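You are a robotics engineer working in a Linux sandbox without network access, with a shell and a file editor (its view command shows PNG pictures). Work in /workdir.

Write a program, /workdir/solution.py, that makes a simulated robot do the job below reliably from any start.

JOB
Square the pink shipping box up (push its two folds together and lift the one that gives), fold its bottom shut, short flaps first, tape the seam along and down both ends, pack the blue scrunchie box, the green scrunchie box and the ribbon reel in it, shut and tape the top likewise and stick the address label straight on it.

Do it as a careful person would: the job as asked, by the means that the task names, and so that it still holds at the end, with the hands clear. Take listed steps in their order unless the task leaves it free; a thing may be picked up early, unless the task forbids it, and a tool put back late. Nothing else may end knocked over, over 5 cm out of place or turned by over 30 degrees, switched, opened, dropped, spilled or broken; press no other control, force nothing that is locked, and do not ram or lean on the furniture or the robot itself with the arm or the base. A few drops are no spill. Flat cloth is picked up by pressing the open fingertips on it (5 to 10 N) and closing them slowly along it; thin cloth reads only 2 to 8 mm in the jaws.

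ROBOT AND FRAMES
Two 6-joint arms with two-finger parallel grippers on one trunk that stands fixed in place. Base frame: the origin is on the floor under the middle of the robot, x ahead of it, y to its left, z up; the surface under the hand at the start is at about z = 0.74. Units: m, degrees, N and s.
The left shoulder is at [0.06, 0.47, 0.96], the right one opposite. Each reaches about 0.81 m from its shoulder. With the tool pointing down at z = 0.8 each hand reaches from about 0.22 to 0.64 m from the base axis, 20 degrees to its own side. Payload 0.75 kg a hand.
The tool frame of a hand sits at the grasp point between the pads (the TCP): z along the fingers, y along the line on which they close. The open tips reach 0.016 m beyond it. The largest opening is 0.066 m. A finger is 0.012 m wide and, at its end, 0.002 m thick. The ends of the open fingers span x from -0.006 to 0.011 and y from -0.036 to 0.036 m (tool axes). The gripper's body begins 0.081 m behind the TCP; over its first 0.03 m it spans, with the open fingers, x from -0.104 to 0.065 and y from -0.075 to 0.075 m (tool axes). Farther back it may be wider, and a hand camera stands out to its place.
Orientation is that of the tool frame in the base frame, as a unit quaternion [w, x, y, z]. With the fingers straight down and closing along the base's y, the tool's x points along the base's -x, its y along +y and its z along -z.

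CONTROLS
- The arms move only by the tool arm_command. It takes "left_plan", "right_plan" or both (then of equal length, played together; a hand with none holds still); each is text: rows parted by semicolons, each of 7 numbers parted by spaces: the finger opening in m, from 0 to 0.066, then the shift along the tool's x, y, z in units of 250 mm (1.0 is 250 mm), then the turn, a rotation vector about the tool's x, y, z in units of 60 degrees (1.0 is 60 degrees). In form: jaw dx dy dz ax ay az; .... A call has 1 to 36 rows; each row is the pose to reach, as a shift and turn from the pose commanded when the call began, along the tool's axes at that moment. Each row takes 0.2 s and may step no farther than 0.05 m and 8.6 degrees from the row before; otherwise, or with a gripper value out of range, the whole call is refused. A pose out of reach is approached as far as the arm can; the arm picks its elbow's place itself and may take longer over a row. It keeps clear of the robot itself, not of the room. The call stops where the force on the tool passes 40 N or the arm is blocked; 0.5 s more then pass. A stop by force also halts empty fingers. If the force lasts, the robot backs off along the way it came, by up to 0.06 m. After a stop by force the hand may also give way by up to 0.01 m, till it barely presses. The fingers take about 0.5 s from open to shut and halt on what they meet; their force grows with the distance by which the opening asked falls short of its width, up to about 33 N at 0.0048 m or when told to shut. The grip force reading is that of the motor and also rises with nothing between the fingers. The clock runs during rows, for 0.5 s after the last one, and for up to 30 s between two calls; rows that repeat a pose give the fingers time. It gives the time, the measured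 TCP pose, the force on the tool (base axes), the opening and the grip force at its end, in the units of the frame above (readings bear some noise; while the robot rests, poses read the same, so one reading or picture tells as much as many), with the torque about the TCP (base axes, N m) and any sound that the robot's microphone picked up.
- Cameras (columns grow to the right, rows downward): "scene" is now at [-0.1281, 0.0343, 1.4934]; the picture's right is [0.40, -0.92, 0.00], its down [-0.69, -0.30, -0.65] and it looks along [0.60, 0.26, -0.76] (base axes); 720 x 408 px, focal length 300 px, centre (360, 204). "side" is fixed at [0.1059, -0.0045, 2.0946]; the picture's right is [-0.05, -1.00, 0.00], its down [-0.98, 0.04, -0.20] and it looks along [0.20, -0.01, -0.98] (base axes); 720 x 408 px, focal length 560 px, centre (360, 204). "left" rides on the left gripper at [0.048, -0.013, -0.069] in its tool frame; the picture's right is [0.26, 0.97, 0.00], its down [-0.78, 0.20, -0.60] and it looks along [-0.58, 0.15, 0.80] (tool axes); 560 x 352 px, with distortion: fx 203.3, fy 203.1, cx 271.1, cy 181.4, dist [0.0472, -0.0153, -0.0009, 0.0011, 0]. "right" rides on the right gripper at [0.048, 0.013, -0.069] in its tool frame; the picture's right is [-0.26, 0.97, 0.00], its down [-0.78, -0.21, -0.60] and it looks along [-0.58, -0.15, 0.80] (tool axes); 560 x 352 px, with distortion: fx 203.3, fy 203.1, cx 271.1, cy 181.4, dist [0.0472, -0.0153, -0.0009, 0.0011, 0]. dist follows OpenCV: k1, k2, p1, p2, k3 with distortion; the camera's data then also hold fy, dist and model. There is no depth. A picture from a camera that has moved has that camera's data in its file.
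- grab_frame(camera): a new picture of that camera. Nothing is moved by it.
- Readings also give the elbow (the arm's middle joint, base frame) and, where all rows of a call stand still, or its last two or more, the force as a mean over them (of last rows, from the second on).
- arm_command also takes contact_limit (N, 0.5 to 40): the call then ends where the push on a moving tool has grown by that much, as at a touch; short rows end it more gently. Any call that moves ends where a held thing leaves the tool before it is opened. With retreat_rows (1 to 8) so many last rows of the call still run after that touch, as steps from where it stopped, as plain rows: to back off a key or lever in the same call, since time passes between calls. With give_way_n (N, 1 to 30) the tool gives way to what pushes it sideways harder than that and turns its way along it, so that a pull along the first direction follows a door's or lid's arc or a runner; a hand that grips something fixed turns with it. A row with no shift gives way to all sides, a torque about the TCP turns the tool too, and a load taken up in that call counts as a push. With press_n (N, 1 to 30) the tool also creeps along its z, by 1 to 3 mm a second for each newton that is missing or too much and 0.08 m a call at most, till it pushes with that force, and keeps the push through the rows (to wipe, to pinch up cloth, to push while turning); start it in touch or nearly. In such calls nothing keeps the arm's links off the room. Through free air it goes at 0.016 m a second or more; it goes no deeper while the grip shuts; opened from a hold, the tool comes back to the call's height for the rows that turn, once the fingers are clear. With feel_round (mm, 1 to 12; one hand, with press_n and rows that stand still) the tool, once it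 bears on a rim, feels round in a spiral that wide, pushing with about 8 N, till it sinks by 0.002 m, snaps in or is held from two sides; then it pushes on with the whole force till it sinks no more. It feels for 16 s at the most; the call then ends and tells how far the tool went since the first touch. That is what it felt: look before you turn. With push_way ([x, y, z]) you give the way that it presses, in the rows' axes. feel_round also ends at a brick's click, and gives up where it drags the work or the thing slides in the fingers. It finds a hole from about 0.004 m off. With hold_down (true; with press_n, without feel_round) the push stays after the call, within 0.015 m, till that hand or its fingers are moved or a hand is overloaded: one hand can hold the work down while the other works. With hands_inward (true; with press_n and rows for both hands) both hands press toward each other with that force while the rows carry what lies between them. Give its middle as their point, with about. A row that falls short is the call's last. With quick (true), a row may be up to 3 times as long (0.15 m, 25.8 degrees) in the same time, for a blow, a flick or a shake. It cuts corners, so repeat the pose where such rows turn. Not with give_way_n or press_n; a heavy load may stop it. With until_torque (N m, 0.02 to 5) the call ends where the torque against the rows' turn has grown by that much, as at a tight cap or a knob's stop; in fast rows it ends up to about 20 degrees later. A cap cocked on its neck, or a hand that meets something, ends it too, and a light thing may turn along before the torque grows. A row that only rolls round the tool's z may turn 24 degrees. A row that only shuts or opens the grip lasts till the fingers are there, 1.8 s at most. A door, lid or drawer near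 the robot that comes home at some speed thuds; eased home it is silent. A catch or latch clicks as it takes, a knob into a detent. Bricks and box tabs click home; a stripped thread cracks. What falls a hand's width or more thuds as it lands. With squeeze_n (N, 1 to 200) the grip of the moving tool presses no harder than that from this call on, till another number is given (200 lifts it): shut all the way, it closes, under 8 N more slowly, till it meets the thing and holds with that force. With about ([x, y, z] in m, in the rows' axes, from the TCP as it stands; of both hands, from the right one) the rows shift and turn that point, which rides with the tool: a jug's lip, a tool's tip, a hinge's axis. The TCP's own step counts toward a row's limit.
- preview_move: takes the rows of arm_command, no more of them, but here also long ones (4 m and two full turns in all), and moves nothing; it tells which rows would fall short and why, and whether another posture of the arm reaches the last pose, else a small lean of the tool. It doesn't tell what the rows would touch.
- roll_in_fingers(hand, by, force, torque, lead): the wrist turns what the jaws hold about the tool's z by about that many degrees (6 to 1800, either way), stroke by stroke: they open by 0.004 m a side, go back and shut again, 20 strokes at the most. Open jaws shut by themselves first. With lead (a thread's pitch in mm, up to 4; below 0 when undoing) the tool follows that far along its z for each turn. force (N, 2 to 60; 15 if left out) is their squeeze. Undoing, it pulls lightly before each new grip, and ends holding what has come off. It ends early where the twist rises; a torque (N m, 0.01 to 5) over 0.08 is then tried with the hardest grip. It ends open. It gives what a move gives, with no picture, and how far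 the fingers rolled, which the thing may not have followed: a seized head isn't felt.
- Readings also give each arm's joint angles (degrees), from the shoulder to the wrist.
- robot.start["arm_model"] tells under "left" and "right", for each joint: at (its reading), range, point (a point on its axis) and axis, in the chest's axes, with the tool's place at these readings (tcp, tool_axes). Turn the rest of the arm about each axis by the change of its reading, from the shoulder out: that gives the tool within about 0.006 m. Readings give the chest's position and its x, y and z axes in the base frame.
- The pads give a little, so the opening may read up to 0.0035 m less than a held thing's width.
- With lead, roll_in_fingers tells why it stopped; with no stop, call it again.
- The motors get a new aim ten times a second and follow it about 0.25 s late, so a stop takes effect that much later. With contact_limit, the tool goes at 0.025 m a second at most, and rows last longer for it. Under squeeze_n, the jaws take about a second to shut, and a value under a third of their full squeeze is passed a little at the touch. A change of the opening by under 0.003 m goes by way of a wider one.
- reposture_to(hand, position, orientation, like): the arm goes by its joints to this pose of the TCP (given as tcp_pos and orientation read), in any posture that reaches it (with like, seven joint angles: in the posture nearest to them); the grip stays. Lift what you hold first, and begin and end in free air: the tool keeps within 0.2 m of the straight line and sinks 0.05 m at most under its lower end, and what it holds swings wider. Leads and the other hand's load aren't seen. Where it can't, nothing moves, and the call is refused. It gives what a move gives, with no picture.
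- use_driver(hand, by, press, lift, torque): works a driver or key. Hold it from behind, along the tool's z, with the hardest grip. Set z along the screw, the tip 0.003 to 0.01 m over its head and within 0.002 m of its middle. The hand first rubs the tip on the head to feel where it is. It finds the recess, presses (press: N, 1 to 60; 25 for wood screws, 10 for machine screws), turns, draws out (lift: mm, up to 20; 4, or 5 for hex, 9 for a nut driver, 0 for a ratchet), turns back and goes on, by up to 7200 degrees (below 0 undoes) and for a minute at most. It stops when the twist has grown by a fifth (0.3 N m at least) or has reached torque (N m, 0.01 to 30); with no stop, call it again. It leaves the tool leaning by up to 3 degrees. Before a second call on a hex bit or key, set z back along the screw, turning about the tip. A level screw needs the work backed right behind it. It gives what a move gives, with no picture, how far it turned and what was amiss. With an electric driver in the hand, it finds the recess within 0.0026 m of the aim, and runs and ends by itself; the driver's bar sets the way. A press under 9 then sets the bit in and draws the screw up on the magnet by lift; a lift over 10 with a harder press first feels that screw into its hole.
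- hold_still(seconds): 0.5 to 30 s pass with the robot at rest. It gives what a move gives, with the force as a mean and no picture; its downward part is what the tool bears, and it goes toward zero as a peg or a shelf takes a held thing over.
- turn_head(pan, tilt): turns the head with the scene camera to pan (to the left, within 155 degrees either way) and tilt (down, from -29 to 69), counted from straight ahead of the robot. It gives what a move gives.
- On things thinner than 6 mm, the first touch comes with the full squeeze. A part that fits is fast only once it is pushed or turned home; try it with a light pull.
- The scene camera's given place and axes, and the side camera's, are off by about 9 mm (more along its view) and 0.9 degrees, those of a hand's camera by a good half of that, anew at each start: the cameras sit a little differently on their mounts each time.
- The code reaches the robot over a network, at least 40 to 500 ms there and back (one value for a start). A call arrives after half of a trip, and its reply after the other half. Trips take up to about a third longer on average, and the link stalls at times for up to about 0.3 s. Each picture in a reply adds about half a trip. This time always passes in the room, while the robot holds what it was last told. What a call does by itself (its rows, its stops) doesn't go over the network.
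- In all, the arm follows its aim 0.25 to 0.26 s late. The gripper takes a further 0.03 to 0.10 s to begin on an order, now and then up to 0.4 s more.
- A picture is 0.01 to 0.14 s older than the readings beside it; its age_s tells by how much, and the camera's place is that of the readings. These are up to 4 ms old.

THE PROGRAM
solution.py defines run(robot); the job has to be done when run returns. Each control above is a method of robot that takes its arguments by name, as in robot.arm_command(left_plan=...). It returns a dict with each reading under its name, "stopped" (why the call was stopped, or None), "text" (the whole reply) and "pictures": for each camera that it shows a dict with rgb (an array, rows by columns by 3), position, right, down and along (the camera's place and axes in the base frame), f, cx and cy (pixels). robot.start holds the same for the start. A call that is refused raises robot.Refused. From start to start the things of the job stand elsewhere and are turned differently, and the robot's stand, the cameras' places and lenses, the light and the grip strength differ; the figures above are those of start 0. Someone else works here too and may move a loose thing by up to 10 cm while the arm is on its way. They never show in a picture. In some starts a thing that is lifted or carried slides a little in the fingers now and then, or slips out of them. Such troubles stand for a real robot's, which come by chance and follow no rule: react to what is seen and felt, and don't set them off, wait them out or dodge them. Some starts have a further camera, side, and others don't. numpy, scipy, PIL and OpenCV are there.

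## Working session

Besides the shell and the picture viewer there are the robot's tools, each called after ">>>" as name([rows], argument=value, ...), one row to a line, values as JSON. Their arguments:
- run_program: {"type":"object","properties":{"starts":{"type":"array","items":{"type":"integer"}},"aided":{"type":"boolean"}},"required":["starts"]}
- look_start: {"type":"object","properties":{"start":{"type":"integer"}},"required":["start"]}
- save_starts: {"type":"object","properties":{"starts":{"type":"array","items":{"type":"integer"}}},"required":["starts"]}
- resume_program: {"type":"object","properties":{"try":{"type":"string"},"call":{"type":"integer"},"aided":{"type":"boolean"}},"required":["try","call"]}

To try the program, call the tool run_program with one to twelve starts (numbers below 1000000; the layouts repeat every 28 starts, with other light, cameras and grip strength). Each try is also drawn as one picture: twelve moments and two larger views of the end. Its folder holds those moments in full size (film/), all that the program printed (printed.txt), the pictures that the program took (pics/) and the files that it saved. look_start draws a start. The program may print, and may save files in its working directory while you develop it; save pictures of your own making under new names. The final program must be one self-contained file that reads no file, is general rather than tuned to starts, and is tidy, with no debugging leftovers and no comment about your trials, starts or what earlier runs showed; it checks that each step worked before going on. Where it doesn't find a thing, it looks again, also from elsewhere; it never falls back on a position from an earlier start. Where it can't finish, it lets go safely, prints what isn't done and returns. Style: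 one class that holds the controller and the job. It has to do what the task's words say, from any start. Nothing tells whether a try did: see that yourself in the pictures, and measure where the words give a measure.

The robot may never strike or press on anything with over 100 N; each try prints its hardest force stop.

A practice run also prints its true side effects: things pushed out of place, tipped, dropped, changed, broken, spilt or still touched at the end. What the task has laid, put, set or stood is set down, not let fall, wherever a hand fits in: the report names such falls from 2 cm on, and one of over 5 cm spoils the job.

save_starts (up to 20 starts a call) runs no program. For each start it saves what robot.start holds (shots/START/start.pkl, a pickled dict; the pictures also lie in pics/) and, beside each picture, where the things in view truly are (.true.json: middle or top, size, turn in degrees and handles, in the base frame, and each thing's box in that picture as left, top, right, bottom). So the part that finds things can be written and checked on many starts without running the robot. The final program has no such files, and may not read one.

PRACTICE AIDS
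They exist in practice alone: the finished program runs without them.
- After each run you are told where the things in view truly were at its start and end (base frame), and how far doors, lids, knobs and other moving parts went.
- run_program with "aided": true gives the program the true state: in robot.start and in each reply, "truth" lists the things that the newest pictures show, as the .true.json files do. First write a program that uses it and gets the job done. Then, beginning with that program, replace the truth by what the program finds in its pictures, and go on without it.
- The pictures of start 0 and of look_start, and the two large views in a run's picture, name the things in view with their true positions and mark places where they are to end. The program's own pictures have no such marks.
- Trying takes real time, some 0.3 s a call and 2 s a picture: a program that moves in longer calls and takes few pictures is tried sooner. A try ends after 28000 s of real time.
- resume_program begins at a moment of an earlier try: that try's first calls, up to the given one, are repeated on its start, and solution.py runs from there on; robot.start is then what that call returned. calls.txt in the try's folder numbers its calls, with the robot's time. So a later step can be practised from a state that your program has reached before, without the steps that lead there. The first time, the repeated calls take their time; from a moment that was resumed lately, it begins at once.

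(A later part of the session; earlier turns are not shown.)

View /workdir/tmp/a.png

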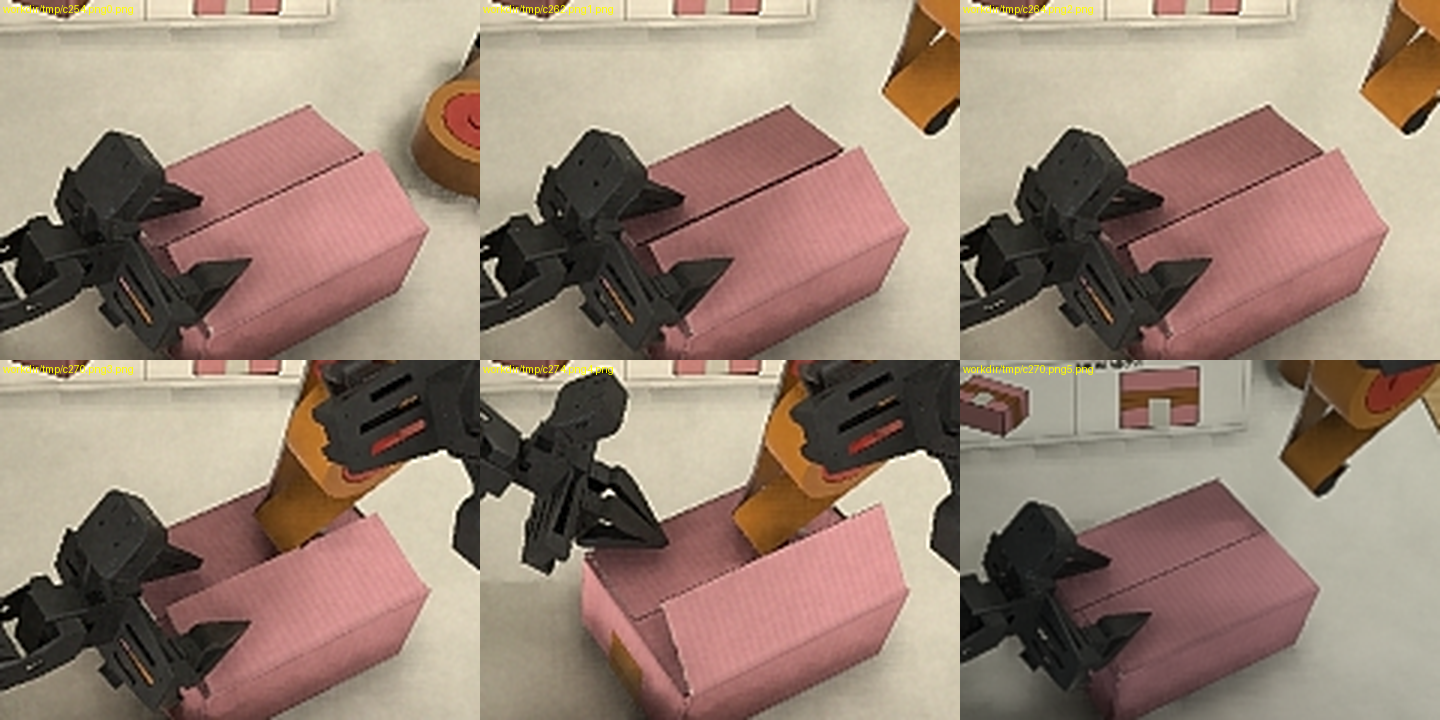

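```bash
cd /workdir; ls; ls dev | head -100; wc -l dev/p*.py; cat dev/p7_tape.py
```

```text
dev
final.py
last.sh
lib_view.py
mk.sh
pics
runs
shots
show.sh
solution.py
start0
tmp
all.sh
base.py
calfit.py
calfit2.py
calfit3.py
clean1.py
dbg.py
dry.py
e1.py
e10.py
e11.py
e12.py
e13.py
e14.py
e15.py
e16.py
e17.py
e18.py
e19.py
e2.py
e20.py
e21.py
e22.py
e23.py
e24.py
e25.py
e26.py
e27.py
e28.py
e29.py
e3.py
e30.py
e31.py
e32.py
e33.py
e34.py
e35.py
e36.py
e4.py
e40.py
e41.py
e42.py
e43.py
e44.py
e45.py
e46.py
e47.py
e48.py
e49.py
e5.py
e50.py
e51.py
e52.py
e53.py
e54.py
e55.py
e56.py
e57.py
e6.py
e7.py
e8.py
e9.py
ed.py
ed1.py
ed2.py
ed3.py
ed4.py
ed5.py
f1.py
f2.py
f3.py
f4.py
f5.py
f6.py
fl.py
geo.py
handview.py
lab.py
layouts.py
mont.py
old_ctl.py
old_dbg.py
old_job.py
old_job2.py
p0_head.py
p1_see.py
p2_ctl.py
p3_look.py
p4_items.py
p5_open.py
p6_box.py
p7_tape.py
p8_pack.py
p9_job.py
t1.py
t2.py
t3.py
t4.py
tc.py
tp.py
   192 dev/p0_head.py
   421 dev/p1_see.py
   301 dev/p2_ctl.py
   163 dev/p3_look.py
   154 dev/p4_items.py
   178 dev/p5_open.py
   166 dev/p6_box.py
   264 dev/p7_tape.py
   177 dev/p8_pack.py
    31 dev/p9_job.py
  2047 total

    # ------------------------------------------------------------------ taping

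    def gun_grip_at(self, place):
        """Pose of the right hand on the handle of a gun that lies at this place."""
        u = heading(place[2])
        return vec(*place[:2], 0) + rz(place[2]) @ GUN_GRIP, tool(cos(GUN_PITCH) * u - sin(GUN_PITCH) * UP, x=-u)

    def gun_is_handy(self):
        place = self.things["gun"]
        p, R = self.gun_grip_at(place)
        poses = [(p - 0.06 * R[:, 2] + 0.06 * UP, R @ ry(-10)), (p, R), (p + 0.12 * UP, R @ ry(-20))]
        postures = [inverse("right", *pose, RAISED) for pose in poses]
        return (abs(wrap(place[2] - GUN_PLACE[2])) < 55 and place[0] > 0.31
                and all(q is not None and within_limits(q, 3) for q in postures))

    def way_to_fetch_gun(self):
        """Poses that take the gun's handle from above, and lay it down nearer and as far turned as the wrist allows."""
        place = self.things["gun"]
        out = unit((vec(*place[:2], 0) - SHOULDER["right"]) * (1, 1, 0))
        for share, tilt, flip in product((1, 0.6, 0.3, 0), (0, 12, 24, 34), (1, -1)):
            R = tool(sin(tilt) * out - cos(tilt) * UP, x=flip * heading(place[2]))
            turns = np.linspace(0, share * wrap(GUN_PLACE[2] - place[2], 360), 5)
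            spots = [(place, 0.08, 0), (place, 0, 0), (place, 0.06, 0), *((GUN_PLACE, 0.06, turn) for turn in turns),
                     (GUN_PLACE, 0.001, turns[-1])]
            way = [(vec(*at[:2], up) + rz(place[2] + turn) @ GUN_GRIP, rz(turn) @ R) for at, up, turn in spots]
            if self.fits("right", way, stretch=0.595) > -1:
                return way
        raise Spoilt("the tape gun lies out of reach")

    def fetch_gun(self):
        over, on, *way = self.way_to_fetch_gun()
        self.jaw["right"] = OPEN
        self.bring(right=over)
        if not self.go(right=on, speed=0.06) or not self.clasp("right", 0.017, 0.034):
            raise Failed("the fingers missed the tape gun's handle")
        self.carry("right", "tape gun", 0.015, way, speed=0.08, turn=24)
        self.grip("right", OPEN)
        self.shift("right", 0.08 * UP)
        self.park("right")
        self.survey("gun", hands=["right"])

    def take_gun(self, attempt):
        if attempt or "gun" not in self.walls:
            self.survey("gun", hands=["right"])
        for _ in range(3):
            if not self.gun_is_handy():
                self.fetch_gun()
        seen = self.things["gun"]
        p, R = self.gun_grip_at(seen)
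        self.jaw["right"] = 0.05
        self.bring(right=(p - 0.06 * R[:, 2] + 0.06 * UP, R @ ry(-10)), raised=True)
        if not self.confirm("gun", self.look("right")) or np.linalg.norm(self.things["gun"][:2] - seen[:2]) > 0.02:
            raise Failed("the tape gun is no longer where it was")
        self.err("gun")
        place = self.things["gun"]
        p, R = self.gun_grip_at(place)
        self.move("right", p - 0.045 * R[:, 2], R, speed=0.1)
        self.learn("right")
        if not self.move("right", p, speed=0.06) or not self.clasp("right", 0.019, 0.025):
            raise Failed("the fingers missed the tape gun's handle")
        self.gun_axes = R.T @ rz(place[2]) @ ry(3)
        if self.gun_home is None:
            self.gun_home = place
        body = np.vstack([*gun_handle((0, 0, 0)), gun_roll((0, 0, 0))[0][::3], ROLLER + 0.027 * UP, ROLLER - 0.027 * UP])
        self.carried["right"] = 0.3, self.gun_axes @ vec(0.07, 0.015, 0), (body - GUN_GRIP) @ self.gun_axes.T
        self.contact["right"] = self.gun_axes @ (ROLLER - GUN_GRIP)
        del self.walls["gun"]
        self.carry("right", "tape gun", 0.015, [(p + 0.02 * UP,), (p + 0.12 * UP, R @ ry(-20))], speed=0.08)

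    def return_gun(self):
        """Lays the gun back where it first lay, unless it has left the hand."""
        p, R = self.gun_grip_at(self.gun_home)
        self.bring(right=(p + 0.12 * UP, R @ ry(-20)), raised=True)
        if self.width("right") > 0.015:
            self.go(right=[(p + 0.02 * UP, R), (p + 0.001 * UP,)], speed=0.06)
            self.carried["right"] = None
            self.grip("right", 0.05)
            self.go(right=[(p - 0.05 * R[:, 2],), (p - 0.06 * R[:, 2] + 0.1 * UP, R @ ry(-15))])
            self.put_on_map("gun", self.gun_home)
        self.carried["right"], self.contact["right"] = None, TIP

    def gun_pose(self, along, height, lean, against=0.0, down=0.0):
        """Way point of the right hand that has the roller's middle this far along the seam and over the flaps,
        and pushes with it along the seam and down. The gun is turned off square only as far as the arm needs."""
        c, e, n = self.frame()
        square = np.column_stack([sin(lean) * e - cos(lean) * UP, cos(lean) * e + sin(lean) * UP, -n]) @ self.gun_axes.T
        for turn in range(10):
            R = rz(-turn * np.sign(along)) @ square
            p = c + along * e + (0.003 + height) * UP - R @ self.contact["right"]
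            q = inverse("right", p, R, RAISED)
            if q is not None and q[2] > 28 and q[3] > 0 and within_limits(q - self.offset["right"], 2):
                break
        return p, R, None, against * e - down * UP

    def see_held_gun(self):
        """Measures how the gun sits in the hand: it may have turned both ways, and slid along and across its handle."""
        view, (p, R) = self.look("scene"), self.here("right")

        def axes(slip):
            return self.gun_axes @ ry(slip[0]) @ rz(slip[1])

        def placed(points, slip):
            return p + slip[4:] + (points - GUN_GRIP + vec(slip[2], 0, slip[3])) @ (R @ axes(slip)).T

        terms = [(view, hue, lambda slip, shape=shape: [placed(solid, slip) for solid in shape((0, 0, 0))])
                 for hue, shape in ((red, gun_handle), (amber, gun_tape))]
        best, slip = np.zeros(2), None
        for turn, slide in ((0, 0), (-7, 0), (7, 0), (0, 0.01), (0, -0.01)):
            found, _, agree = fit(terms, (turn, 0, 0, slide, 0, 0, 0), (5, 1.2, 0.006, 0.005, 0.0025, 0.0025, 0.0025), (12, 8, 5, 3, 2))
            if agree.sum() > best.sum() + 0.05:
                best, slip = agree, found
            if best.min() > 0.5:
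                break
        self.gun_note(slip, best, placed)
        if best.mean() > 0.3:
            self.contact["right"] = (placed(ROLLER, slip) - p) @ R
            self.gun_axes = axes(slip)

    def steer(self, spots, speed):
        """Takes the roller through these spots (see gun_pose); after a stop it goes on without pushing."""
        way = [self.gun_pose(*spot) for spot in spots]
        for _ in range(3):
            if self.go(right=way, speed=speed, turn=15):
                return
            self.ease_off("right")
            if self.carried["right"] and self.width("right") < 0.015:
                self.carried["right"] = None
                return
            passed = np.argmin([np.linalg.norm(p - self.aim("right")[0]) for p, *_ in way])
            way, speed = [(p, R, None, FREE) for p, R, *_ in way[passed:]], 0.7 * speed
        raise Failed("the tape gun meets something")

    def roll(self, *spots, speed=0.035):
        """Steers the roller; true if tape is heard to come off the roll."""
        before = len(self.heard)
        self.steer(spots, speed)
        self.roll_note()
        if self.width("right") < 0.015:
            raise Failed("the tape gun has left the hand")
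        return "rip" in self.heard[before:]

    def lift_gun(self):
        """Takes the gun off the box, wherever it is, and back past the left hand."""
        (c, e, _), (p, R) = self.frame(), self.here("right")
        along, height = np.array([e, UP]) @ (p + R @ self.contact["right"] - c)
        if along < -END + 0.02 and height < 0.005:
            self.steer([(-END - 0.028, height, 56), (-END - 0.036, height + 0.013, 35), (-END - 0.032, 0.04, 20)], 0.035)
        else:
            out = along + 0.02 * (height < 0)
            self.steer([(out, height + 0.005, 15), (out, 0.05, 15)], 0.06)
        self.steer([(0, 0.06, 20), (0.1, 0.06, 10)][int(along > 0):], 0.08)

    def tape_right_end(self):
        """Rolls up the right end. The gun gives in the fingers, so the hand goes deeper till the tape takes."""
        self.roll((END + 0.038, 0.03, 10), (END + 0.034, -0.047, 10), speed=0.08)
        self.learn("right")
        for wall in END + vec(0.01, -0.002, -0.012):
            if self.roll((wall, -0.047, 10), (wall, -0.047, 10, -PUSH), (wall, -0.018, 10, -PUSH)):
                return self.roll((wall, -0.002, 10, -PUSH))
            self.roll((END + 0.03, -0.02, 10), (END + 0.03, -0.047, 10), speed=0.06)
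        raise Failed("the tape does not take on the right end")

    def tape_over_rim(self, top, spare):
        """Rolls over the right rim and halfway along the seam, with the gun so upright that pressing draws the roller on.
        A roller that catches on the rim pries the fingers open, or pushes the box away."""
        self.heard = []
        self.roll((END + 0.011, 0.018 + spare, 10), (END - 0.007 - spare, 0.018 + spare, 9), (END - 0.01 - spare, top + 0.001, 8, 0, PUSH))
        self.roll((0.028, top, 8, 0, PUSH))
        if self.width("right") > 0.0272 or self.see_standing() > 0.025:
            raise Failed("the roller has caught on the rim")

    def tape_seam(self, top):
        """The left hand makes room, and the gun rolls on past the seam's end, as the roller may trail."""
        c, e, n = self.frame()
        slant = tool(0.65 * e - 0.55 * n - 0.52 * UP, x=-UP)
        spot = c - 0.05 * e + 0.056 * n + 0.003 * UP - slant @ TIP
        self.shift("left", 0.04 * UP)
        self.go(left=[(spot + 0.035 * UP, slant, 0.0)])
        self.go(left=[(spot + 0.012 * UP,), (spot,), (spot, None, None, -20 * UP)], speed=0.05)
        self.see_standing()
        self.roll((-0.06, top, 13, 0, PUSH), (-END + 0.005, top - 0.001, 20, 0, PUSH), (-END - 0.04, top, 20, 0, PUSH / 2))

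    def tape_left_end(self):
        """Rolls down the left end, with the gun leant far over: so it presses harder, and its blade keeps off the box.
        True if the tape came this far in one piece."""
        self.roll((-END - 0.042, 0.008, 30), (-END - 0.034, 0.004, 52), (-END - 0.022, -0.005, 68))
        whole = "snap" not in self.heard
        for wall in -END + vec(-0.003, 0.007, 0.016):
            if self.roll((wall, -0.006, 76), (wall, -0.006, 76, PUSH), (wall, -0.018, 74, PUSH), (wall, -0.03, 71, PUSH),
                         (wall, -0.039, 68, PUSH), (wall - 0.006, -0.039, 67)):
                break
            self.roll((-END - 0.022, -0.035, 66), (-END - 0.022, -0.002, 68))
        return whole

    def begin_tape(self, top, attempt):
        """With the left hand holding the flaps: takes the gun and lays the strip's right half."""
        self.take_gun(attempt)
        with self.holding_gun():
            self.bring(right=self.gun_pose(END + 0.037, 0.055, 10), raised=True)
            self.see_held_gun()
            self.go(left=(None, None, None, -22 * UP))
            self.see_standing()
            self.save("t%d" % self.upright)
            self.tape_right_end()
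            self.tape_over_rim(top, 0.007 * attempt)

    @contextmanager
    def holding_gun(self):
        """Puts the gun back where the work with it fails."""
        try:
            yield
        except Failed:
            self.lift_gun()
            self.return_gun()
            raise

    def tape_missing(self):
        """The parts of the box that are no yellower along their middle than beside it."""
        c, e, n = self.frame()
        self.jaw.update(dict.fromkeys(HANDS, OPEN))
        self.bring(*[(c - 0.18 * inward + 0.085 * UP, tool(cos(70) * inward - sin(70) * UP, x=-inward)) for inward in (e, -e)])
        views = {hand: self.look(hand) for hand in HANDS}
        self.park(*HANDS)
        self.see_standing()
        c, e, n = self.frame()
        parts = {"seam": (self.look("scene"), c + np.outer(np.linspace(-0.09, 0.09, 19), e) + 0.004 * UP)}
        for hand in HANDS:
            parts[hand + " end"] = views[hand], c + MIRROR[hand] * END * e - np.outer(np.linspace(0.012, 0.03, 5), UP)

        def taped(view, line):
            blues = np.array([view.share(lambda r, b, light: b, line + aside * n) for aside in (-0.042, 0.042, -0.005, 0, 0.005)])
            return blues[:2].max(0) - blues[2:].mean(0) > 0.22

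        log('   tape', *('%s %s' % (k, ''.join('%d' % x for x in taped(*part))) for k, part in parts.items()))
        return [name for name, part in parts.items() if taped(*part).mean() < 0.9]

    def hold_seam_anew(self):
        """Sets the left hand on the shut flaps again, and draws the box back to where it is taped."""
        self.see_standing(doubt=2)
        hold, slant = self.seam_hold()
        self.jaw["left"] = OPEN
        self.bring(left=(hold + 0.08 * UP, slant), raised=True)
        self.go(left=[(hold + 0.012 * UP,), (hold,), (hold, None, None, -12 * UP)], speed=0.06)
        self.set_box((*TAPING_PLACE, self.box[3]))
        self.go(left=self.seam_hold(), speed=0.04, turn=10)

    def tape(self, attempt):
        """Lays one strip over the shut flaps and down both ends, and puts the gun back."""
        if attempt:
            self.hold_seam_anew()
        top = 0.006 - 0.002 * attempt
        self.persist(partial(self.begin_tape, top), ["right"])
        with self.holding_gun():
            self.tape_seam(top)
            whole = self.tape_left_end()
        self.lift_gun()
        self.shift("left", 0.06 * UP)
        self.return_gun()
        missing = self.tape_missing()
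        if missing:
            raise Failed("no tape is seen on the " + " and the ".join(missing))
        if not whole:
            raise Failed("the tape tore on the way")
```

```bash
cd /workdir; cat dev/p6_box.py
```

```text
    # ------------------------------------------------------------------ squaring, folding and turning the box

    def short_flap_grips(self, place, over=0.0):
        """Poses of both hands on the upright short flaps of the box as it stands upside down."""
        c, e, t = vec(*place[:2], 0.962 + over), heading(place[2]), heading(place[2] + place[3])
        lean = np.interp(place[3], (27, 100), (20, 0))
        return (c - LONG / 2 * e, tool(sin(lean) * t - cos(lean) * UP, x=-t)), (c + LONG / 2 * e, tool(-UP, x=-t))

    def square(self, attempt):
        """Takes the box by its short flaps and bends its walls so far past square that they spring back to it."""
        if attempt:
            self.see_standing(doubt=2)
        self.jaw.update(left=0.03, right=0.03)
        self.bring(*self.short_flap_grips(self.box, 0.065))
        self.see_standing("scene", *HANDS)
        was = self.box
        self.both([self.short_flap_grips(was, over) for over in (0.05, 0)], speed=0.08)
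        self.both([[(None, None, 0.0)] * 2] * 3)
        self.note("gripped %.1f %.1f" % (1e3 * self.width("left"), 1e3 * self.width("right")))
        if not all(0.001 < self.width(hand) < 0.008 for hand in HANDS):
            raise Failed("the fingers missed the short flaps")
        places = [vec(*(was[:3] + min(1, 1.5 * part) * (SQUARE_PLACE - was[:3])), was[3] + part * (148 - was[3])) for part in np.linspace(0, 1, 7)]
        bent = self.both([self.short_flap_grips(place) for place in places[1:]], turn=30)
        if bent:
            self.wait(2.5 + 8 * attempt)
            self.note("bent")
            self.set_box((*SQUARE_PLACE, 90))
            self.both([self.short_flap_grips((*SQUARE_PLACE, angle)) for angle in (120, 93)], turn=30)
        self.both([[(None, None, 0.03)] * 2] * 3 + [[(self.aim(hand)[0] + 0.06 * UP,) for hand in HANDS]])
        self.see_standing("scene", *HANDS, doubt=2)
        if abs(self.box[3] - 90) > 5:
            raise Failed("the box is not square")

    def fold_short_flaps(self, seconds):
        """Bends both short flaps far into the box and holds them there, so that they stay down."""
        def poses(angle, radius, gap=0.0, push=0.0):
            c, e, n = self.frame()
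            pair = []
            for inward in (e, -e):
                lean = np.interp(angle, (90, 150), (25, 8))
                R = tool(sin(lean) * inward - cos(lean) * UP, x=-n)
                along, out = cos(angle) * UP + sin(angle) * inward, sin(angle) * UP - cos(angle) * inward
                tip = c - CARD * UP - 0.104 * inward + radius * along + (0.005 + gap) * out
                pair.append((tip - R @ TIP, R, 0.0, -push * out))
            return pair

        self.jaw.update(left=0.0, right=0.0)
        self.bring(*poses(0, 0.115, 0.02))
        self.both([poses(0, 0.095, 0.018), poses(0, 0.045, 0.014), poses(0, 0.045)])
        angles = np.linspace(18, 134 if self.upright else 143, 8)
        folded = self.both([poses(angle, np.interp(angle, (90, 143), (0.045, 0.04)), 0, 4) for angle in angles], speed=0.1)
        self.note("bent")
        if folded:
            self.wait(seconds)
            self.both([poses(110, 0.045), poses(85, 0.045), poses(70, 0.045, 0.02)], speed=0.1)
        self.flaps[1::2] = 80
        e = self.frame()[1]
        self.go(**{hand: (self.aim(hand)[0] + 0.06 * UP + 0.05 * MIRROR[hand] * e, None, None, FREE) for hand in HANDS})
        self.note("short flaps")
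        if not folded:
            raise Failed("the short flaps do not fold")

    def long_flap_grip(self, side, angle, back=0.0):
        """Pose of the left hand on the end of the far (side 1) or near (-1) long flap, folded in by angle."""
        c, e, n = self.frame()
        out = cos(angle) * UP - side * sin(angle) * n
        R = tool(cos(20) * e - sin(20) * out, x=-out)
        return c + side * SHORT / 2 * n - 0.085 * e + 0.048 * out - back * R[:, 2] - 0.002 * UP, R

    def take_long_flap(self, side):
        angle = self.flaps[1 + side]
        self.go(left=[(*self.long_flap_grip(side, angle, 0.05), 0.046 if angle else 0.03), self.long_flap_grip(side, angle)], speed=0.08)
        if not self.clasp("left", 0.001, 0.008):
            raise Failed("the fingers missed a long flap")

    def turn_long_flap(self, side):
        """Folds the held flap most of the way; if it jams, takes it back."""
        for angles in (np.maximum((15, 30), self.flaps[1 + side]), (45, 60, 73)):
            if not self.go(left=[self.long_flap_grip(side, angle) for angle in angles], turn=25) or np.linalg.norm(self.short("left")) > 0.02:
                self.note("jam")
                self.go(left=[self.long_flap_grip(side, self.flaps[1 + side])], turn=25)
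                raise Failed("a long flap jams")
            self.note("long %d w%.1f" % (angles[-1], 1e3 * self.width("left")))
        self.flaps[1 + side] = 38

    def shut(self, attempt):
        """Folds the short flaps, then the long ones, and leaves the left hand holding them down."""
        if attempt:
            self.see_standing(doubt=2)
        self.fold_short_flaps(24 if self.upright or attempt else 16)
        self.save("g%d" % self.upright)
        p, R = self.long_flap_grip(1, self.flaps[2], 0.07)
        self.park("right")
        self.jaw.update(left=0.03, right=OPEN)
        self.bring(left=(p + 0.03 * UP, R), raised=True)
        self.see_standing()
        self.take_long_flap(1)
        self.set_box((*TAPING_PLACE, self.box[3]))
        self.carry("left", "box", 0.001, [self.long_flap_grip(1, self.flaps[2])], speed=0.06, turn=15)
        c, e, n = self.frame()
        level = tool(-UP, x=n)
        self.bring(right=(c + 0.05 * n + 0.14 * UP, level))
        self.see_standing("scene", "right")
        c, e, n = self.frame()
        spot = c - 0.035 * n - level @ TIP
        self.go(right=[(spot + 0.11 * UP,), (spot + 0.04 * UP,)], speed=0.1)
        self.learn("right")
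        self.go(right=[(spot - self.short("right") * (1, 1, 0) - 0.009 * UP,)], speed=0.05)
        self.note("pressed")
        self.turn_long_flap(1)
        beyond = spot + 0.04 * e + 0.065 * n
        self.go(right=[(spot + 0.045 * UP,), (beyond + 0.045 * UP,), (beyond + 0.02 * UP,)], speed=0.1)
        clear = self.aim("left")[0] - 0.047 * e
        self.go(left=[(None, None, 0.012)] * 2 + [(clear,)], speed=0.1)
        self.go(left=[(clear - 0.008 * e + 0.04 * UP,), (*self.long_flap_grip(-1, self.flaps[0], 0.07), 0.03)], right=[(beyond - 0.001 * UP,)])
        self.take_long_flap(-1)
        self.turn_long_flap(-1)
        self.wait(4)
        self.go(left=[self.long_flap_grip(-1, 57), self.long_flap_grip(-1, 40), (None, None, 0.016), (None, None, 0.016),
                      self.long_flap_grip(-1, 40, 0.06)], turn=30)
        hold, slant = self.seam_hold()
        self.go(left=[(hold - 0.07 * e - 0.025 * n + 0.075 * UP, slant, OPEN), (hold - 0.025 * n + 0.07 * UP,)])
        self.go(left=[(hold - 0.014 * n + 0.04 * UP,), (hold + 0.012 * UP,), (hold,), (hold, None, None, -10 * UP)], speed=0.06)
        self.go(right=[(beyond + 0.04 * UP,), (beyond + 0.08 * UP + 0.05 * e - 0.03 * n, tool(-UP, x=n + 0.6 * e))])
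        self.note("held")
        if abs(self.short("left")[2]) > 0.012:
            raise Failed("the long flaps do not lie shut")
        self.flaps[:] = 90
        self.set_box(self.box)

    def seam_hold(self):
        """Pose of the open left hand with a fingertip on each shut long flap."""
        c, e, _ = self.frame()
        R = tool(cos(20) * e - sin(20) * UP, x=-UP)
        return c - 0.06 * e + 0.007 * UP - R @ TIP, R

    def turn_over(self, attempt):
        """Takes the box between both hands by its ends and stands it on its taped bottom."""
        def poses(middle, yaw, roll, gap=-0.002, push=11):
            e, down = heading(yaw), sin(roll) * heading(yaw + 90) - cos(roll) * UP
            pitch = (28 if roll < 90 else 40) * cos(roll)
            axes = [tool(cos(pitch) * inward + sin(pitch) * down, x=down) for inward in (e, -e)]
            return [(middle - (END + 0.0055 * abs(sin(pitch)) + gap) * inward - R @ TIP, R, OPEN, push * inward) for inward, R in zip((e, -e), axes)]

        def carry(way, **options):
            if not self.both(way, **options) or self.span() < LONG - 0.006:
                raise Failed("the box did not stay between the hands")
            self.note("carried %.0f" % (1e3 * self.span()))

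        self.see_standing()
        self.jaw.update(dict.fromkeys(HANDS, OPEN))
        self.bring(*poses(self.frame()[0] - 0.02 * UP, self.box[2], 0, 0.05, 0), raised=True)
        self.see_standing()
        start, yaw = self.frame()[0] - 0.062 * UP, self.box[2]
        self.both([poses(start, yaw, 0, gap, 0) for gap in (0.03, 0.012)], speed=0.08)
        self.learn(*HANDS)
        carry([poses(start, yaw, 0, 0, 0), poses(start, yaw, 0), poses(start + 0.02 * UP, yaw, 0)], speed=0.04)
        high, end = vec(0.36, -0.12, 0.92), vec(*PACKING_PLACE[:2], TABLE + 0.065)
        carry([poses(high, -80, roll) for roll in range(0, 181, 10)] + [poses(end + 0.025 * UP, PACKING_PLACE[2], 180)], speed=0.08, turn=30)
        carry([poses(end - 0.003 * UP, PACKING_PLACE[2], 180)], speed=0.03)
        self.both([poses(end + over * UP, PACKING_PLACE[2], 180, gap, 0) for over, gap in ((0, 0.003), (0, 0.02), (0.08, 0.06))], speed=0.06)
        self.upright, self.flaps[:] = True, 0
        self.set_box((*PACKING_PLACE, self.box[3]))
        self.park(*HANDS)
        self.see_standing(doubt=1.5)
```

```bash
cd /workdir; cat dev/p2_ctl.py; cat dev/p9_job.py
```

```text
class Packer:
    def __init__(self, robot):
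        self.robot = robot
        self.last = robot.start
        self.offset = {h: np.zeros(6) for h in HANDS}  # true joint angles less the readings
        self.trim = {h: np.zeros((2, 6)) for h in HANDS}  # learnt lag of each joint, going down and up
        self.way = {h: np.zeros(6) for h in HANDS}  # which way each joint last went, -1 to 1
        self.carried = {h: None for h in HANDS}
        self.jaw = {h: OPEN for h in HANDS}
        self.force = {h: FREE for h in HANDS}  # the push that the tool is to exert
        self.contact = {h: TIP for h in HANDS}  # where it does so, in the tool frame
        self.joints = {h: self.read_joints(h) for h in HANDS}  # true angles aimed at
        self.sent = {h: self.read_pose(h) for h in HANDS}  # the pose that the robot was told
        self.unsure = set(HANDS)  # hands whose told pose is not exactly known
        self.heard = []
        self.error = {"left": np.zeros(12), "right": np.zeros(12), "scene": np.zeros(6)}  # see View.correct
        self.grey = {}
        self.things = {}  # name: x, y and yaw
        self.walls = {"table": [(0.5, 0, 0, 2, 2, TABLE)], "platform": [(-0.11, 0, 0, 0.6, 2, 0.838)]}  # see gap_to
        self.missed = []  # poses in which the fingers failed to take an item
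        self.edges = None  # the table's near x and left y
        self.leaflet = 0.53  # nothing tall stands nearer than this
        self.box = None  # the opened box's middle (x, y), its yaw and the angle between its walls
        self.upright = False
        self.flaps = np.zeros(4)  # see standing_carton
        self.gun_axes = self.gun_home = None  # the held gun's axes in the tool frame, and where it first lay
        self.pinch = None  # how the left hand holds the label, see label_grip

    # ------------------------------------------------------------------ arm control

    def read_joints(self, hand):
        """The joint angles as read; the tool's pose gives them with less noise."""
        q = np.delete(np.array(self.last[hand + "_joint angles"], float), 2)
        steady = inverse(hand, *self.read_pose(hand), q)
        return steady if steady is not None and np.abs(steady - q).max() < 0.6 else q

    def read_pose(self, hand):
        w, x, y, z = self.last[hand + "_orientation"]
        return vec(*self.last[hand + "_tcp_pos"]), Rotation.from_quat([x, y, z, w]).as_matrix()

    def here(self, hand):
        """Where the tool truly is."""
        q = self.read_joints(hand)
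        p, R = forward(hand, q + self.offset[hand])
        return p + self.read_pose(hand)[0] - forward(hand, q)[0], R

    def aim(self, hand):
        return forward(hand, self.joints[hand])

    def short(self, hand):
        """How far the tool lies off its aim: what it touches pushes it this way."""
        return self.here(hand)[0] - self.aim(hand)[0]

    def tip(self, hand):
        p, R = self.here(hand)
        return p + R @ TIP

    def span(self):
        return np.linalg.norm(self.tip("left") - self.tip("right"))

    def width(self, hand):
        return self.last[hand + "_gripper_width"]

    def command_for(self, hand, q, way, force):
        """The pose to ask for so that the soft joints come to the true angles q, and push with that force."""
        loads = joint_loads(hand, q, self.carried[hand])
        down, up = self.trim[hand]
        lag = SAG * loads - way * (DRAG + DRAG_PER_LOAD * np.abs(loads)) + (up + down + way * (up - down)) / 2
        asked = q - self.offset[hand] - lag + GIVE * joint_efforts(hand, q, force, self.contact[hand])
        asked[2] = max(asked[2], 14.0)
        return forward(hand, asked)

    def reach(self, hand, p, R, like=None):
        q = inverse(hand, p, R, like)
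        if q is None or not within_limits(q - self.offset[hand]):
            raise Unreachable(f"the {hand} hand cannot reach {np.round(p, 3)}")
        return q

    def play(self, tracks, **options):
        """Runs tracks (hand: list of true joint angles, opening and push) together. False if the robot stopped."""
        count = max(len(track) for track in tracks.values())
        state = {h: (self.sent[h], self.joints[h], self.way[h]) for h in tracks}
        rows = []
        for k in range(count):
            goal, parts = {}, 1
            for hand, track in tracks.items():
                q, jaw, force = track[min(k, len(track) - 1)]
                pose, before, way = state[hand][:3]
                way = np.clip(way + 6 * (q - before) / DRAG, -1, 1)
                goal[hand] = (self.command_for(hand, q, way, force), q, way, jaw, force)
                parts = max(parts, np.linalg.norm(goal[hand][0][0] - pose[0]) / 0.048,
                            np.linalg.norm(turn_of(pose[1].T @ goal[hand][0][1])) / 8.4)
            parts = int(np.ceil(parts))
            for i in range(1, parts + 1):
                rows.append({h: (blend(state[h][0], goal[h][0], i / parts), *goal[h][1:]) for h in tracks})
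            state = goal
        calls = int(np.ceil(len(rows) / 36))
        for k in range(calls):
            if not self.send(rows[k * len(rows) // calls:(k + 1) * len(rows) // calls], options):
                return False
        return True

    def send(self, rows, options):
        plans = {}
        for hand in rows[0]:
            p0, R0 = self.sent[hand]
            numbers = [(jaw, *(R0.T @ (p - p0) / 0.25), *(turn_of(R0.T @ R) / 60))
                       for (p, R), _, _, jaw, _ in (row[hand] for row in rows)]
            plans[hand + "_plan"] = "; ".join(" ".join(f"{x:.5f}" for x in row) for row in numbers)
        try:
            self.last = self.robot.arm_command(**plans, **options)
        except self.robot.Refused as refusal:
            raise Failed(f"the robot refuses a move ({refusal})") from refusal
        for hand in rows[0]:
            self.sent[hand], self.joints[hand], self.way[hand], self.jaw[hand], self.force[hand] = rows[-1][hand]
        self.heard += re.findall(r"\w+", " ".join(re.findall(r"heard:(.*)", self.last["text"])))
        astray = [h for h in rows[0] if np.linalg.norm(self.short(h)) > 0.008 and f"{h} hand out of reach" in self.last["text"]]
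        for hand in rows[0] if self.last["stopped"] else astray:
            self.joints[hand] = self.read_joints(hand) + self.offset[hand]
            self.way[hand], self.force[hand] = np.zeros(6), FREE
            self.sent[hand] = self.read_pose(hand)
            self.unsure.add(hand)
        return not self.last["stopped"] and not astray

    def lines(self, ways, speed, turn):
        """Tracks for straight lines through (position, axes, opening, push); None or left out means unchanged."""
        now = {h: (*self.aim(h), self.jaw[h], self.force[h]) for h in ways}
        q = {h: self.joints[h] for h in ways}
        tracks = {h: [] for h in ways}
        for k in range(max(len(way) for way in ways.values())):
            goal, steps = {}, 1
            for hand, way in ways.items():
                given = (*(way[k] if k < len(way) else ()), None, None, None, None)
                goal[hand] = tuple(old if new is None else new for old, new in zip(now[hand], given))
                steps = max(steps, np.linalg.norm(goal[hand][0] - now[hand][0]) / (0.2 * speed),
                            np.linalg.norm(goal[hand][3] - now[hand][3]) / 4,
                            np.linalg.norm(turn_of(now[hand][1].T @ goal[hand][1])) / (0.2 * turn))
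            steps = int(np.ceil(steps - 1e-6))
            for hand in ways:
                for i in range(1, steps + 1):
                    q[hand] = self.reach(hand, *blend(now[hand], goal[hand], i / steps), q[hand])
                    tracks[hand].append((q[hand], goal[hand][2], now[hand][3] + i / steps * (goal[hand][3] - now[hand][3])))
            now = goal
        return tracks

    def go(self, left=None, right=None, speed=0.15, turn=36, **options):
        ways = {h: w if isinstance(w, list) else [w] for h, w in zip(HANDS, (left, right)) if w}
        return self.play(self.lines(ways, speed, turn), **options)

    def both(self, pairs, **options):
        return self.go(left=[pair[0] for pair in pairs], right=[pair[1] for pair in pairs], **options)

    def move(self, hand, p=None, R=None, jaw=None, **options):
        return self.go(**{hand: (p, R, jaw)}, **options)

    def shift(self, hand, by, **options):
        return self.go(**{hand: (self.aim(hand)[0] + by, None, None, FREE)}, **options)

    def grip(self, hand, jaw, **options):
        return self.play({hand: [(self.joints[hand], jaw, self.force[hand])] * 2}, **options)

    def clasp(self, hand, thinnest, thickest):
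        """Shuts the fingers; true if they hold something of the right width."""
        self.grip(hand, 0)
        if not thinnest < self.width(hand) < thickest:
            self.grip(hand, 0)
        return thinnest < self.width(hand) < thickest

    def carry(self, hand, name, thinnest, way, **options):
        if not self.go(**{hand: way}, **options) or self.width(hand) < thinnest:
            raise Failed(f"the {name} did not stay in the {hand} hand, or it met something")

    def learn(self, *hands):
        """After a move through free air: takes what each joint still lags into its trim."""
        for hand in hands:
            error = np.clip(self.read_joints(hand) + self.offset[hand] - self.joints[hand], -0.6, 0.6)
            self.trim[hand][0] += 0.6 * error * (self.way[hand] < -0.9)
            self.trim[hand][1] += 0.6 * error * (self.way[hand] > 0.9)

    def wait(self, seconds):
        self.last = self.robot.hold_still(seconds=seconds)

    def jump(self, hand, q):
        """Lets the robot go to these joint angles by itself, which also makes the told pose known."""
        way = np.clip(6 * (q - self.joints[hand]) / DRAG, -1, 1)
        pose = self.command_for(hand, q, way, FREE)
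        x, y, z, w = Rotation.from_matrix(pose[1]).as_quat()
        try:
            self.last = self.robot.reposture_to(hand=hand, position=pose[0].tolist(),
                                                orientation=[float(v) for v in (w, x, y, z)],
                                                like=np.insert(q - self.offset[hand], 2, 0).tolist())
        except self.robot.Refused:
            return False
        self.sent[hand], self.joints[hand], self.way[hand], self.force[hand] = pose, q, way, FREE
        self.unsure.discard(hand)
        return True

    def ease_off(self, hand):
        """After a stop: raises the arm a little, to a pose that is known."""
        self.jump(hand, self.read_joints(hand) + self.offset[hand] - vec(0, 1, 0, 0, 0, 0))

    # ------------------------------------------------------------------ ways through the room

    def room(self, hand, p, R, jaw=None, ignore=(), arms=()):
        """How far the hand in this pose keeps from everything, and from the arms named."""
        points = p + hand_points(hand, self.jaw[hand] if jaw is None else jaw) @ R.T
        if self.carried[hand]:
            points = np.vstack([points, p + self.carried[hand][2] @ R.T])
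        x, y, z = points.T
        gaps = [gap_to(wall, points) for name, walls in self.walls.items() if name not in ignore for wall in walls]
        for arm in arms:
            tcp, axes, elbow, wrist, _ = links(arm, self.joints[arm])
            gaps.append(cdist(points, tcp + hand_points(arm, self.jaw[arm]) @ axes.T).min(1) - 0.012)
            gaps.append(cdist(points, np.linspace(wrist, elbow, 9)).min(1) - 0.045)
        return float(np.min([*gaps, np.max([0.8 * (self.leaflet - x) + 0.5 * (z - TABLE), y - 0.06, z - 1.01], axis=0)]))

    def fits(self, hand, poses, raised=False, jaw=None, ignore=(), stretch=0.58):
        """The least room along these poses; below 0 also where the arm cannot follow them with ease."""
        try:
            q, least = self.posture(hand, *poses[0][:2], raised), 1.0
            for p, R, *_ in poses:
                before, q = q, self.reach(hand, p, R, q)
                far = np.linalg.norm(p - 0.2 * R[:, 2] - SHOULDER[hand])
                if far > stretch or np.abs(q - before).max() > 100 or not within_limits(q, 7) or abs(q[4]) < 6:
                    return -1.0
                least = min(least, self.room(hand, p, R, jaw, ignore))
            return least
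        except Unreachable:
            return -1.0

    def posture(self, hand, p, R, raised=False):
        """Joint angles for a pose, with the wrist bent down or raised."""
        return self.reach(hand, p, R, RAISED if raised else -RAISED)

    def sweep(self, hand, *postures):
        """The track through these joint angles with all joints turning evenly."""
        track, start = [], self.joints[hand]
        for q in postures:
            steps = int(np.ceil((np.abs(q - start) / (4.5, 4.5, 4.5, 7, 7, 8)).max() - 0.01))
            track += [(start + (q - start) * (i + 1) / steps, self.jaw[hand], FREE) for i in range(steps)]
            start = q
        return track or [(start, self.jaw[hand], FREE)]

    def route(self, hand, goal, resting):
        """A track to the joint angles goal that keeps clear of everything, rising on the way as far as needed."""
        ends = [(*forward(hand, q), q) for q in (self.joints[hand], goal)]
        rooms = [self.room(hand, p, R, arms=resting) for p, R, _ in ends]
        options = []
        for rise, inward, roll_first in product(np.arange(0, 0.29, 0.04), (0, 0.5), (0, 0.5, -0.5)):
            level = min(p[2] for p, _, _ in ends) + rise
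            over = [inverse(hand, p + max(level - p[2], 0) * (UP + inward * unit((SHOULDER[hand] - p) * (1, 1, 0))), R, q)
                    for p, R, q in ends]
            if any(q is None or not within_limits(q - self.offset[hand]) for q in over):
                continue
            middle = over[0] + (over[1] - over[0]) * (0.5 + roll_first * vec(0, 0, 0, 1, -1, 0))
            track = self.sweep(hand, over[0], middle, over[1], goal)
            spare = 1.0
            for q, *_ in track:
                p, R = forward(hand, q)
                needed = min(0.025, *(room + 0.3 * np.linalg.norm(p - end[0]) for room, end in zip(rooms, ends)))
                spare = min(spare, self.room(hand, p, R, arms=resting) - needed)
            if spare > -0.003:
                return track
            options.append((spare, len(options), track))
        return max(options)[2] if options else self.sweep(hand, goal)

    def travel(self, **goals):
        """Takes hands through free air to these joint angles."""
        for _ in range(3):
            for hand in self.unsure & set(goals):
                self.ease_off(hand)
            self.play({hand: self.route(hand, q, set(HANDS) - set(goals)) for hand, q in goals.items()})
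            off = {hand: np.abs(self.read_joints(hand) + self.offset[hand] - q) for hand, q in goals.items()}
            for hand in goals:
                if np.linalg.norm(self.short(hand)) < 0.01 and hand not in self.unsure and off[hand].max() > 25:
                    self.jump(hand, goals[hand])
            if all(np.linalg.norm(self.here(hand)[0] - forward(hand, q)[0]) < 0.012 for hand, q in goals.items()):
                return self.learn(*goals)
            self.unsure.update(goals)
        raise Failed("an arm does not get where it is sent")

    def bring(self, left=None, right=None, raised=False):
        """Takes hands through free air to these poses."""
        self.travel(**{hand: self.posture(hand, *pose[:2], raised) for hand, pose in zip(HANDS, (left, right)) if pose})

    def park(self, *hands):
        """Takes hands out of the scene camera's view of the table."""
        self.travel(**{h: self.posture(h, vec(0.27, -0.39 * MIRROR[h] - 0.02, 1.08), tool(-UP, x=vec(-1, 0, 0))) for h in hands})

    def withdraw(self, *hands):
        """Lets go, backs hands away from whatever they touch, and parks them."""
        for hand in hands:
            if 0.0008 < self.width(hand) and self.jaw[hand] == 0:
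                self.grip(hand, min(self.width(hand) + 0.016, OPEN))
            self.carried[hand] = None
            p, R = self.aim(hand)
            for away in (0.04 * UP - 0.05 * R[:, 2], -0.05 * R[:, 2]):
                if self.room(hand, p, R) < 0.03 and inverse(hand, p + away, R) is not None:
                    self.shift(hand, away, speed=0.08)
                    break
        self.park(*hands)

    # ------------------------------------------------------------------ the job

    def persist(self, step, hands=HANDS, tries=4):
        """Runs a step; where it fails, backs the hands off and tries again."""
        for attempt in range(tries):
            try:
                return step(attempt)
            except Failed as trouble:
                print(f"Try {attempt + 1}: {trouble}.")
                self.withdraw(*hands)
                if attempt == tries - 1 or isinstance(trouble, Spoilt):
                    raise

    def steps(self):
        return [("measuring the table", self.calibrate), ("opening the box", self.open_flat), ("standing it up", self.stand_up),
                ("squaring it", self.square), ("shutting its bottom", self.shut), ("taping its bottom", self.tape),
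                ("turning it over", self.turn_over), *((f"packing the {name}", partial(self.pack, name)) for name in ITEMS),
                ("shutting its top", self.shut), ("taping its top", self.tape), ("labelling it", self.stick_label)]

    def work(self):
        self.last = self.robot.turn_head(pan=-5, tilt=52)
        self.park(*HANDS)
        steps = self.steps()
        for done, (_, step) in enumerate(steps):
            try:
                self.persist(step)
            except (Failed, self.robot.Refused) as trouble:
                print(f"Stopped, as {trouble}. Not done: {', '.join(name for name, _ in steps[done:])}.")
                return
        print("The box is packed, taped and labelled.")
```

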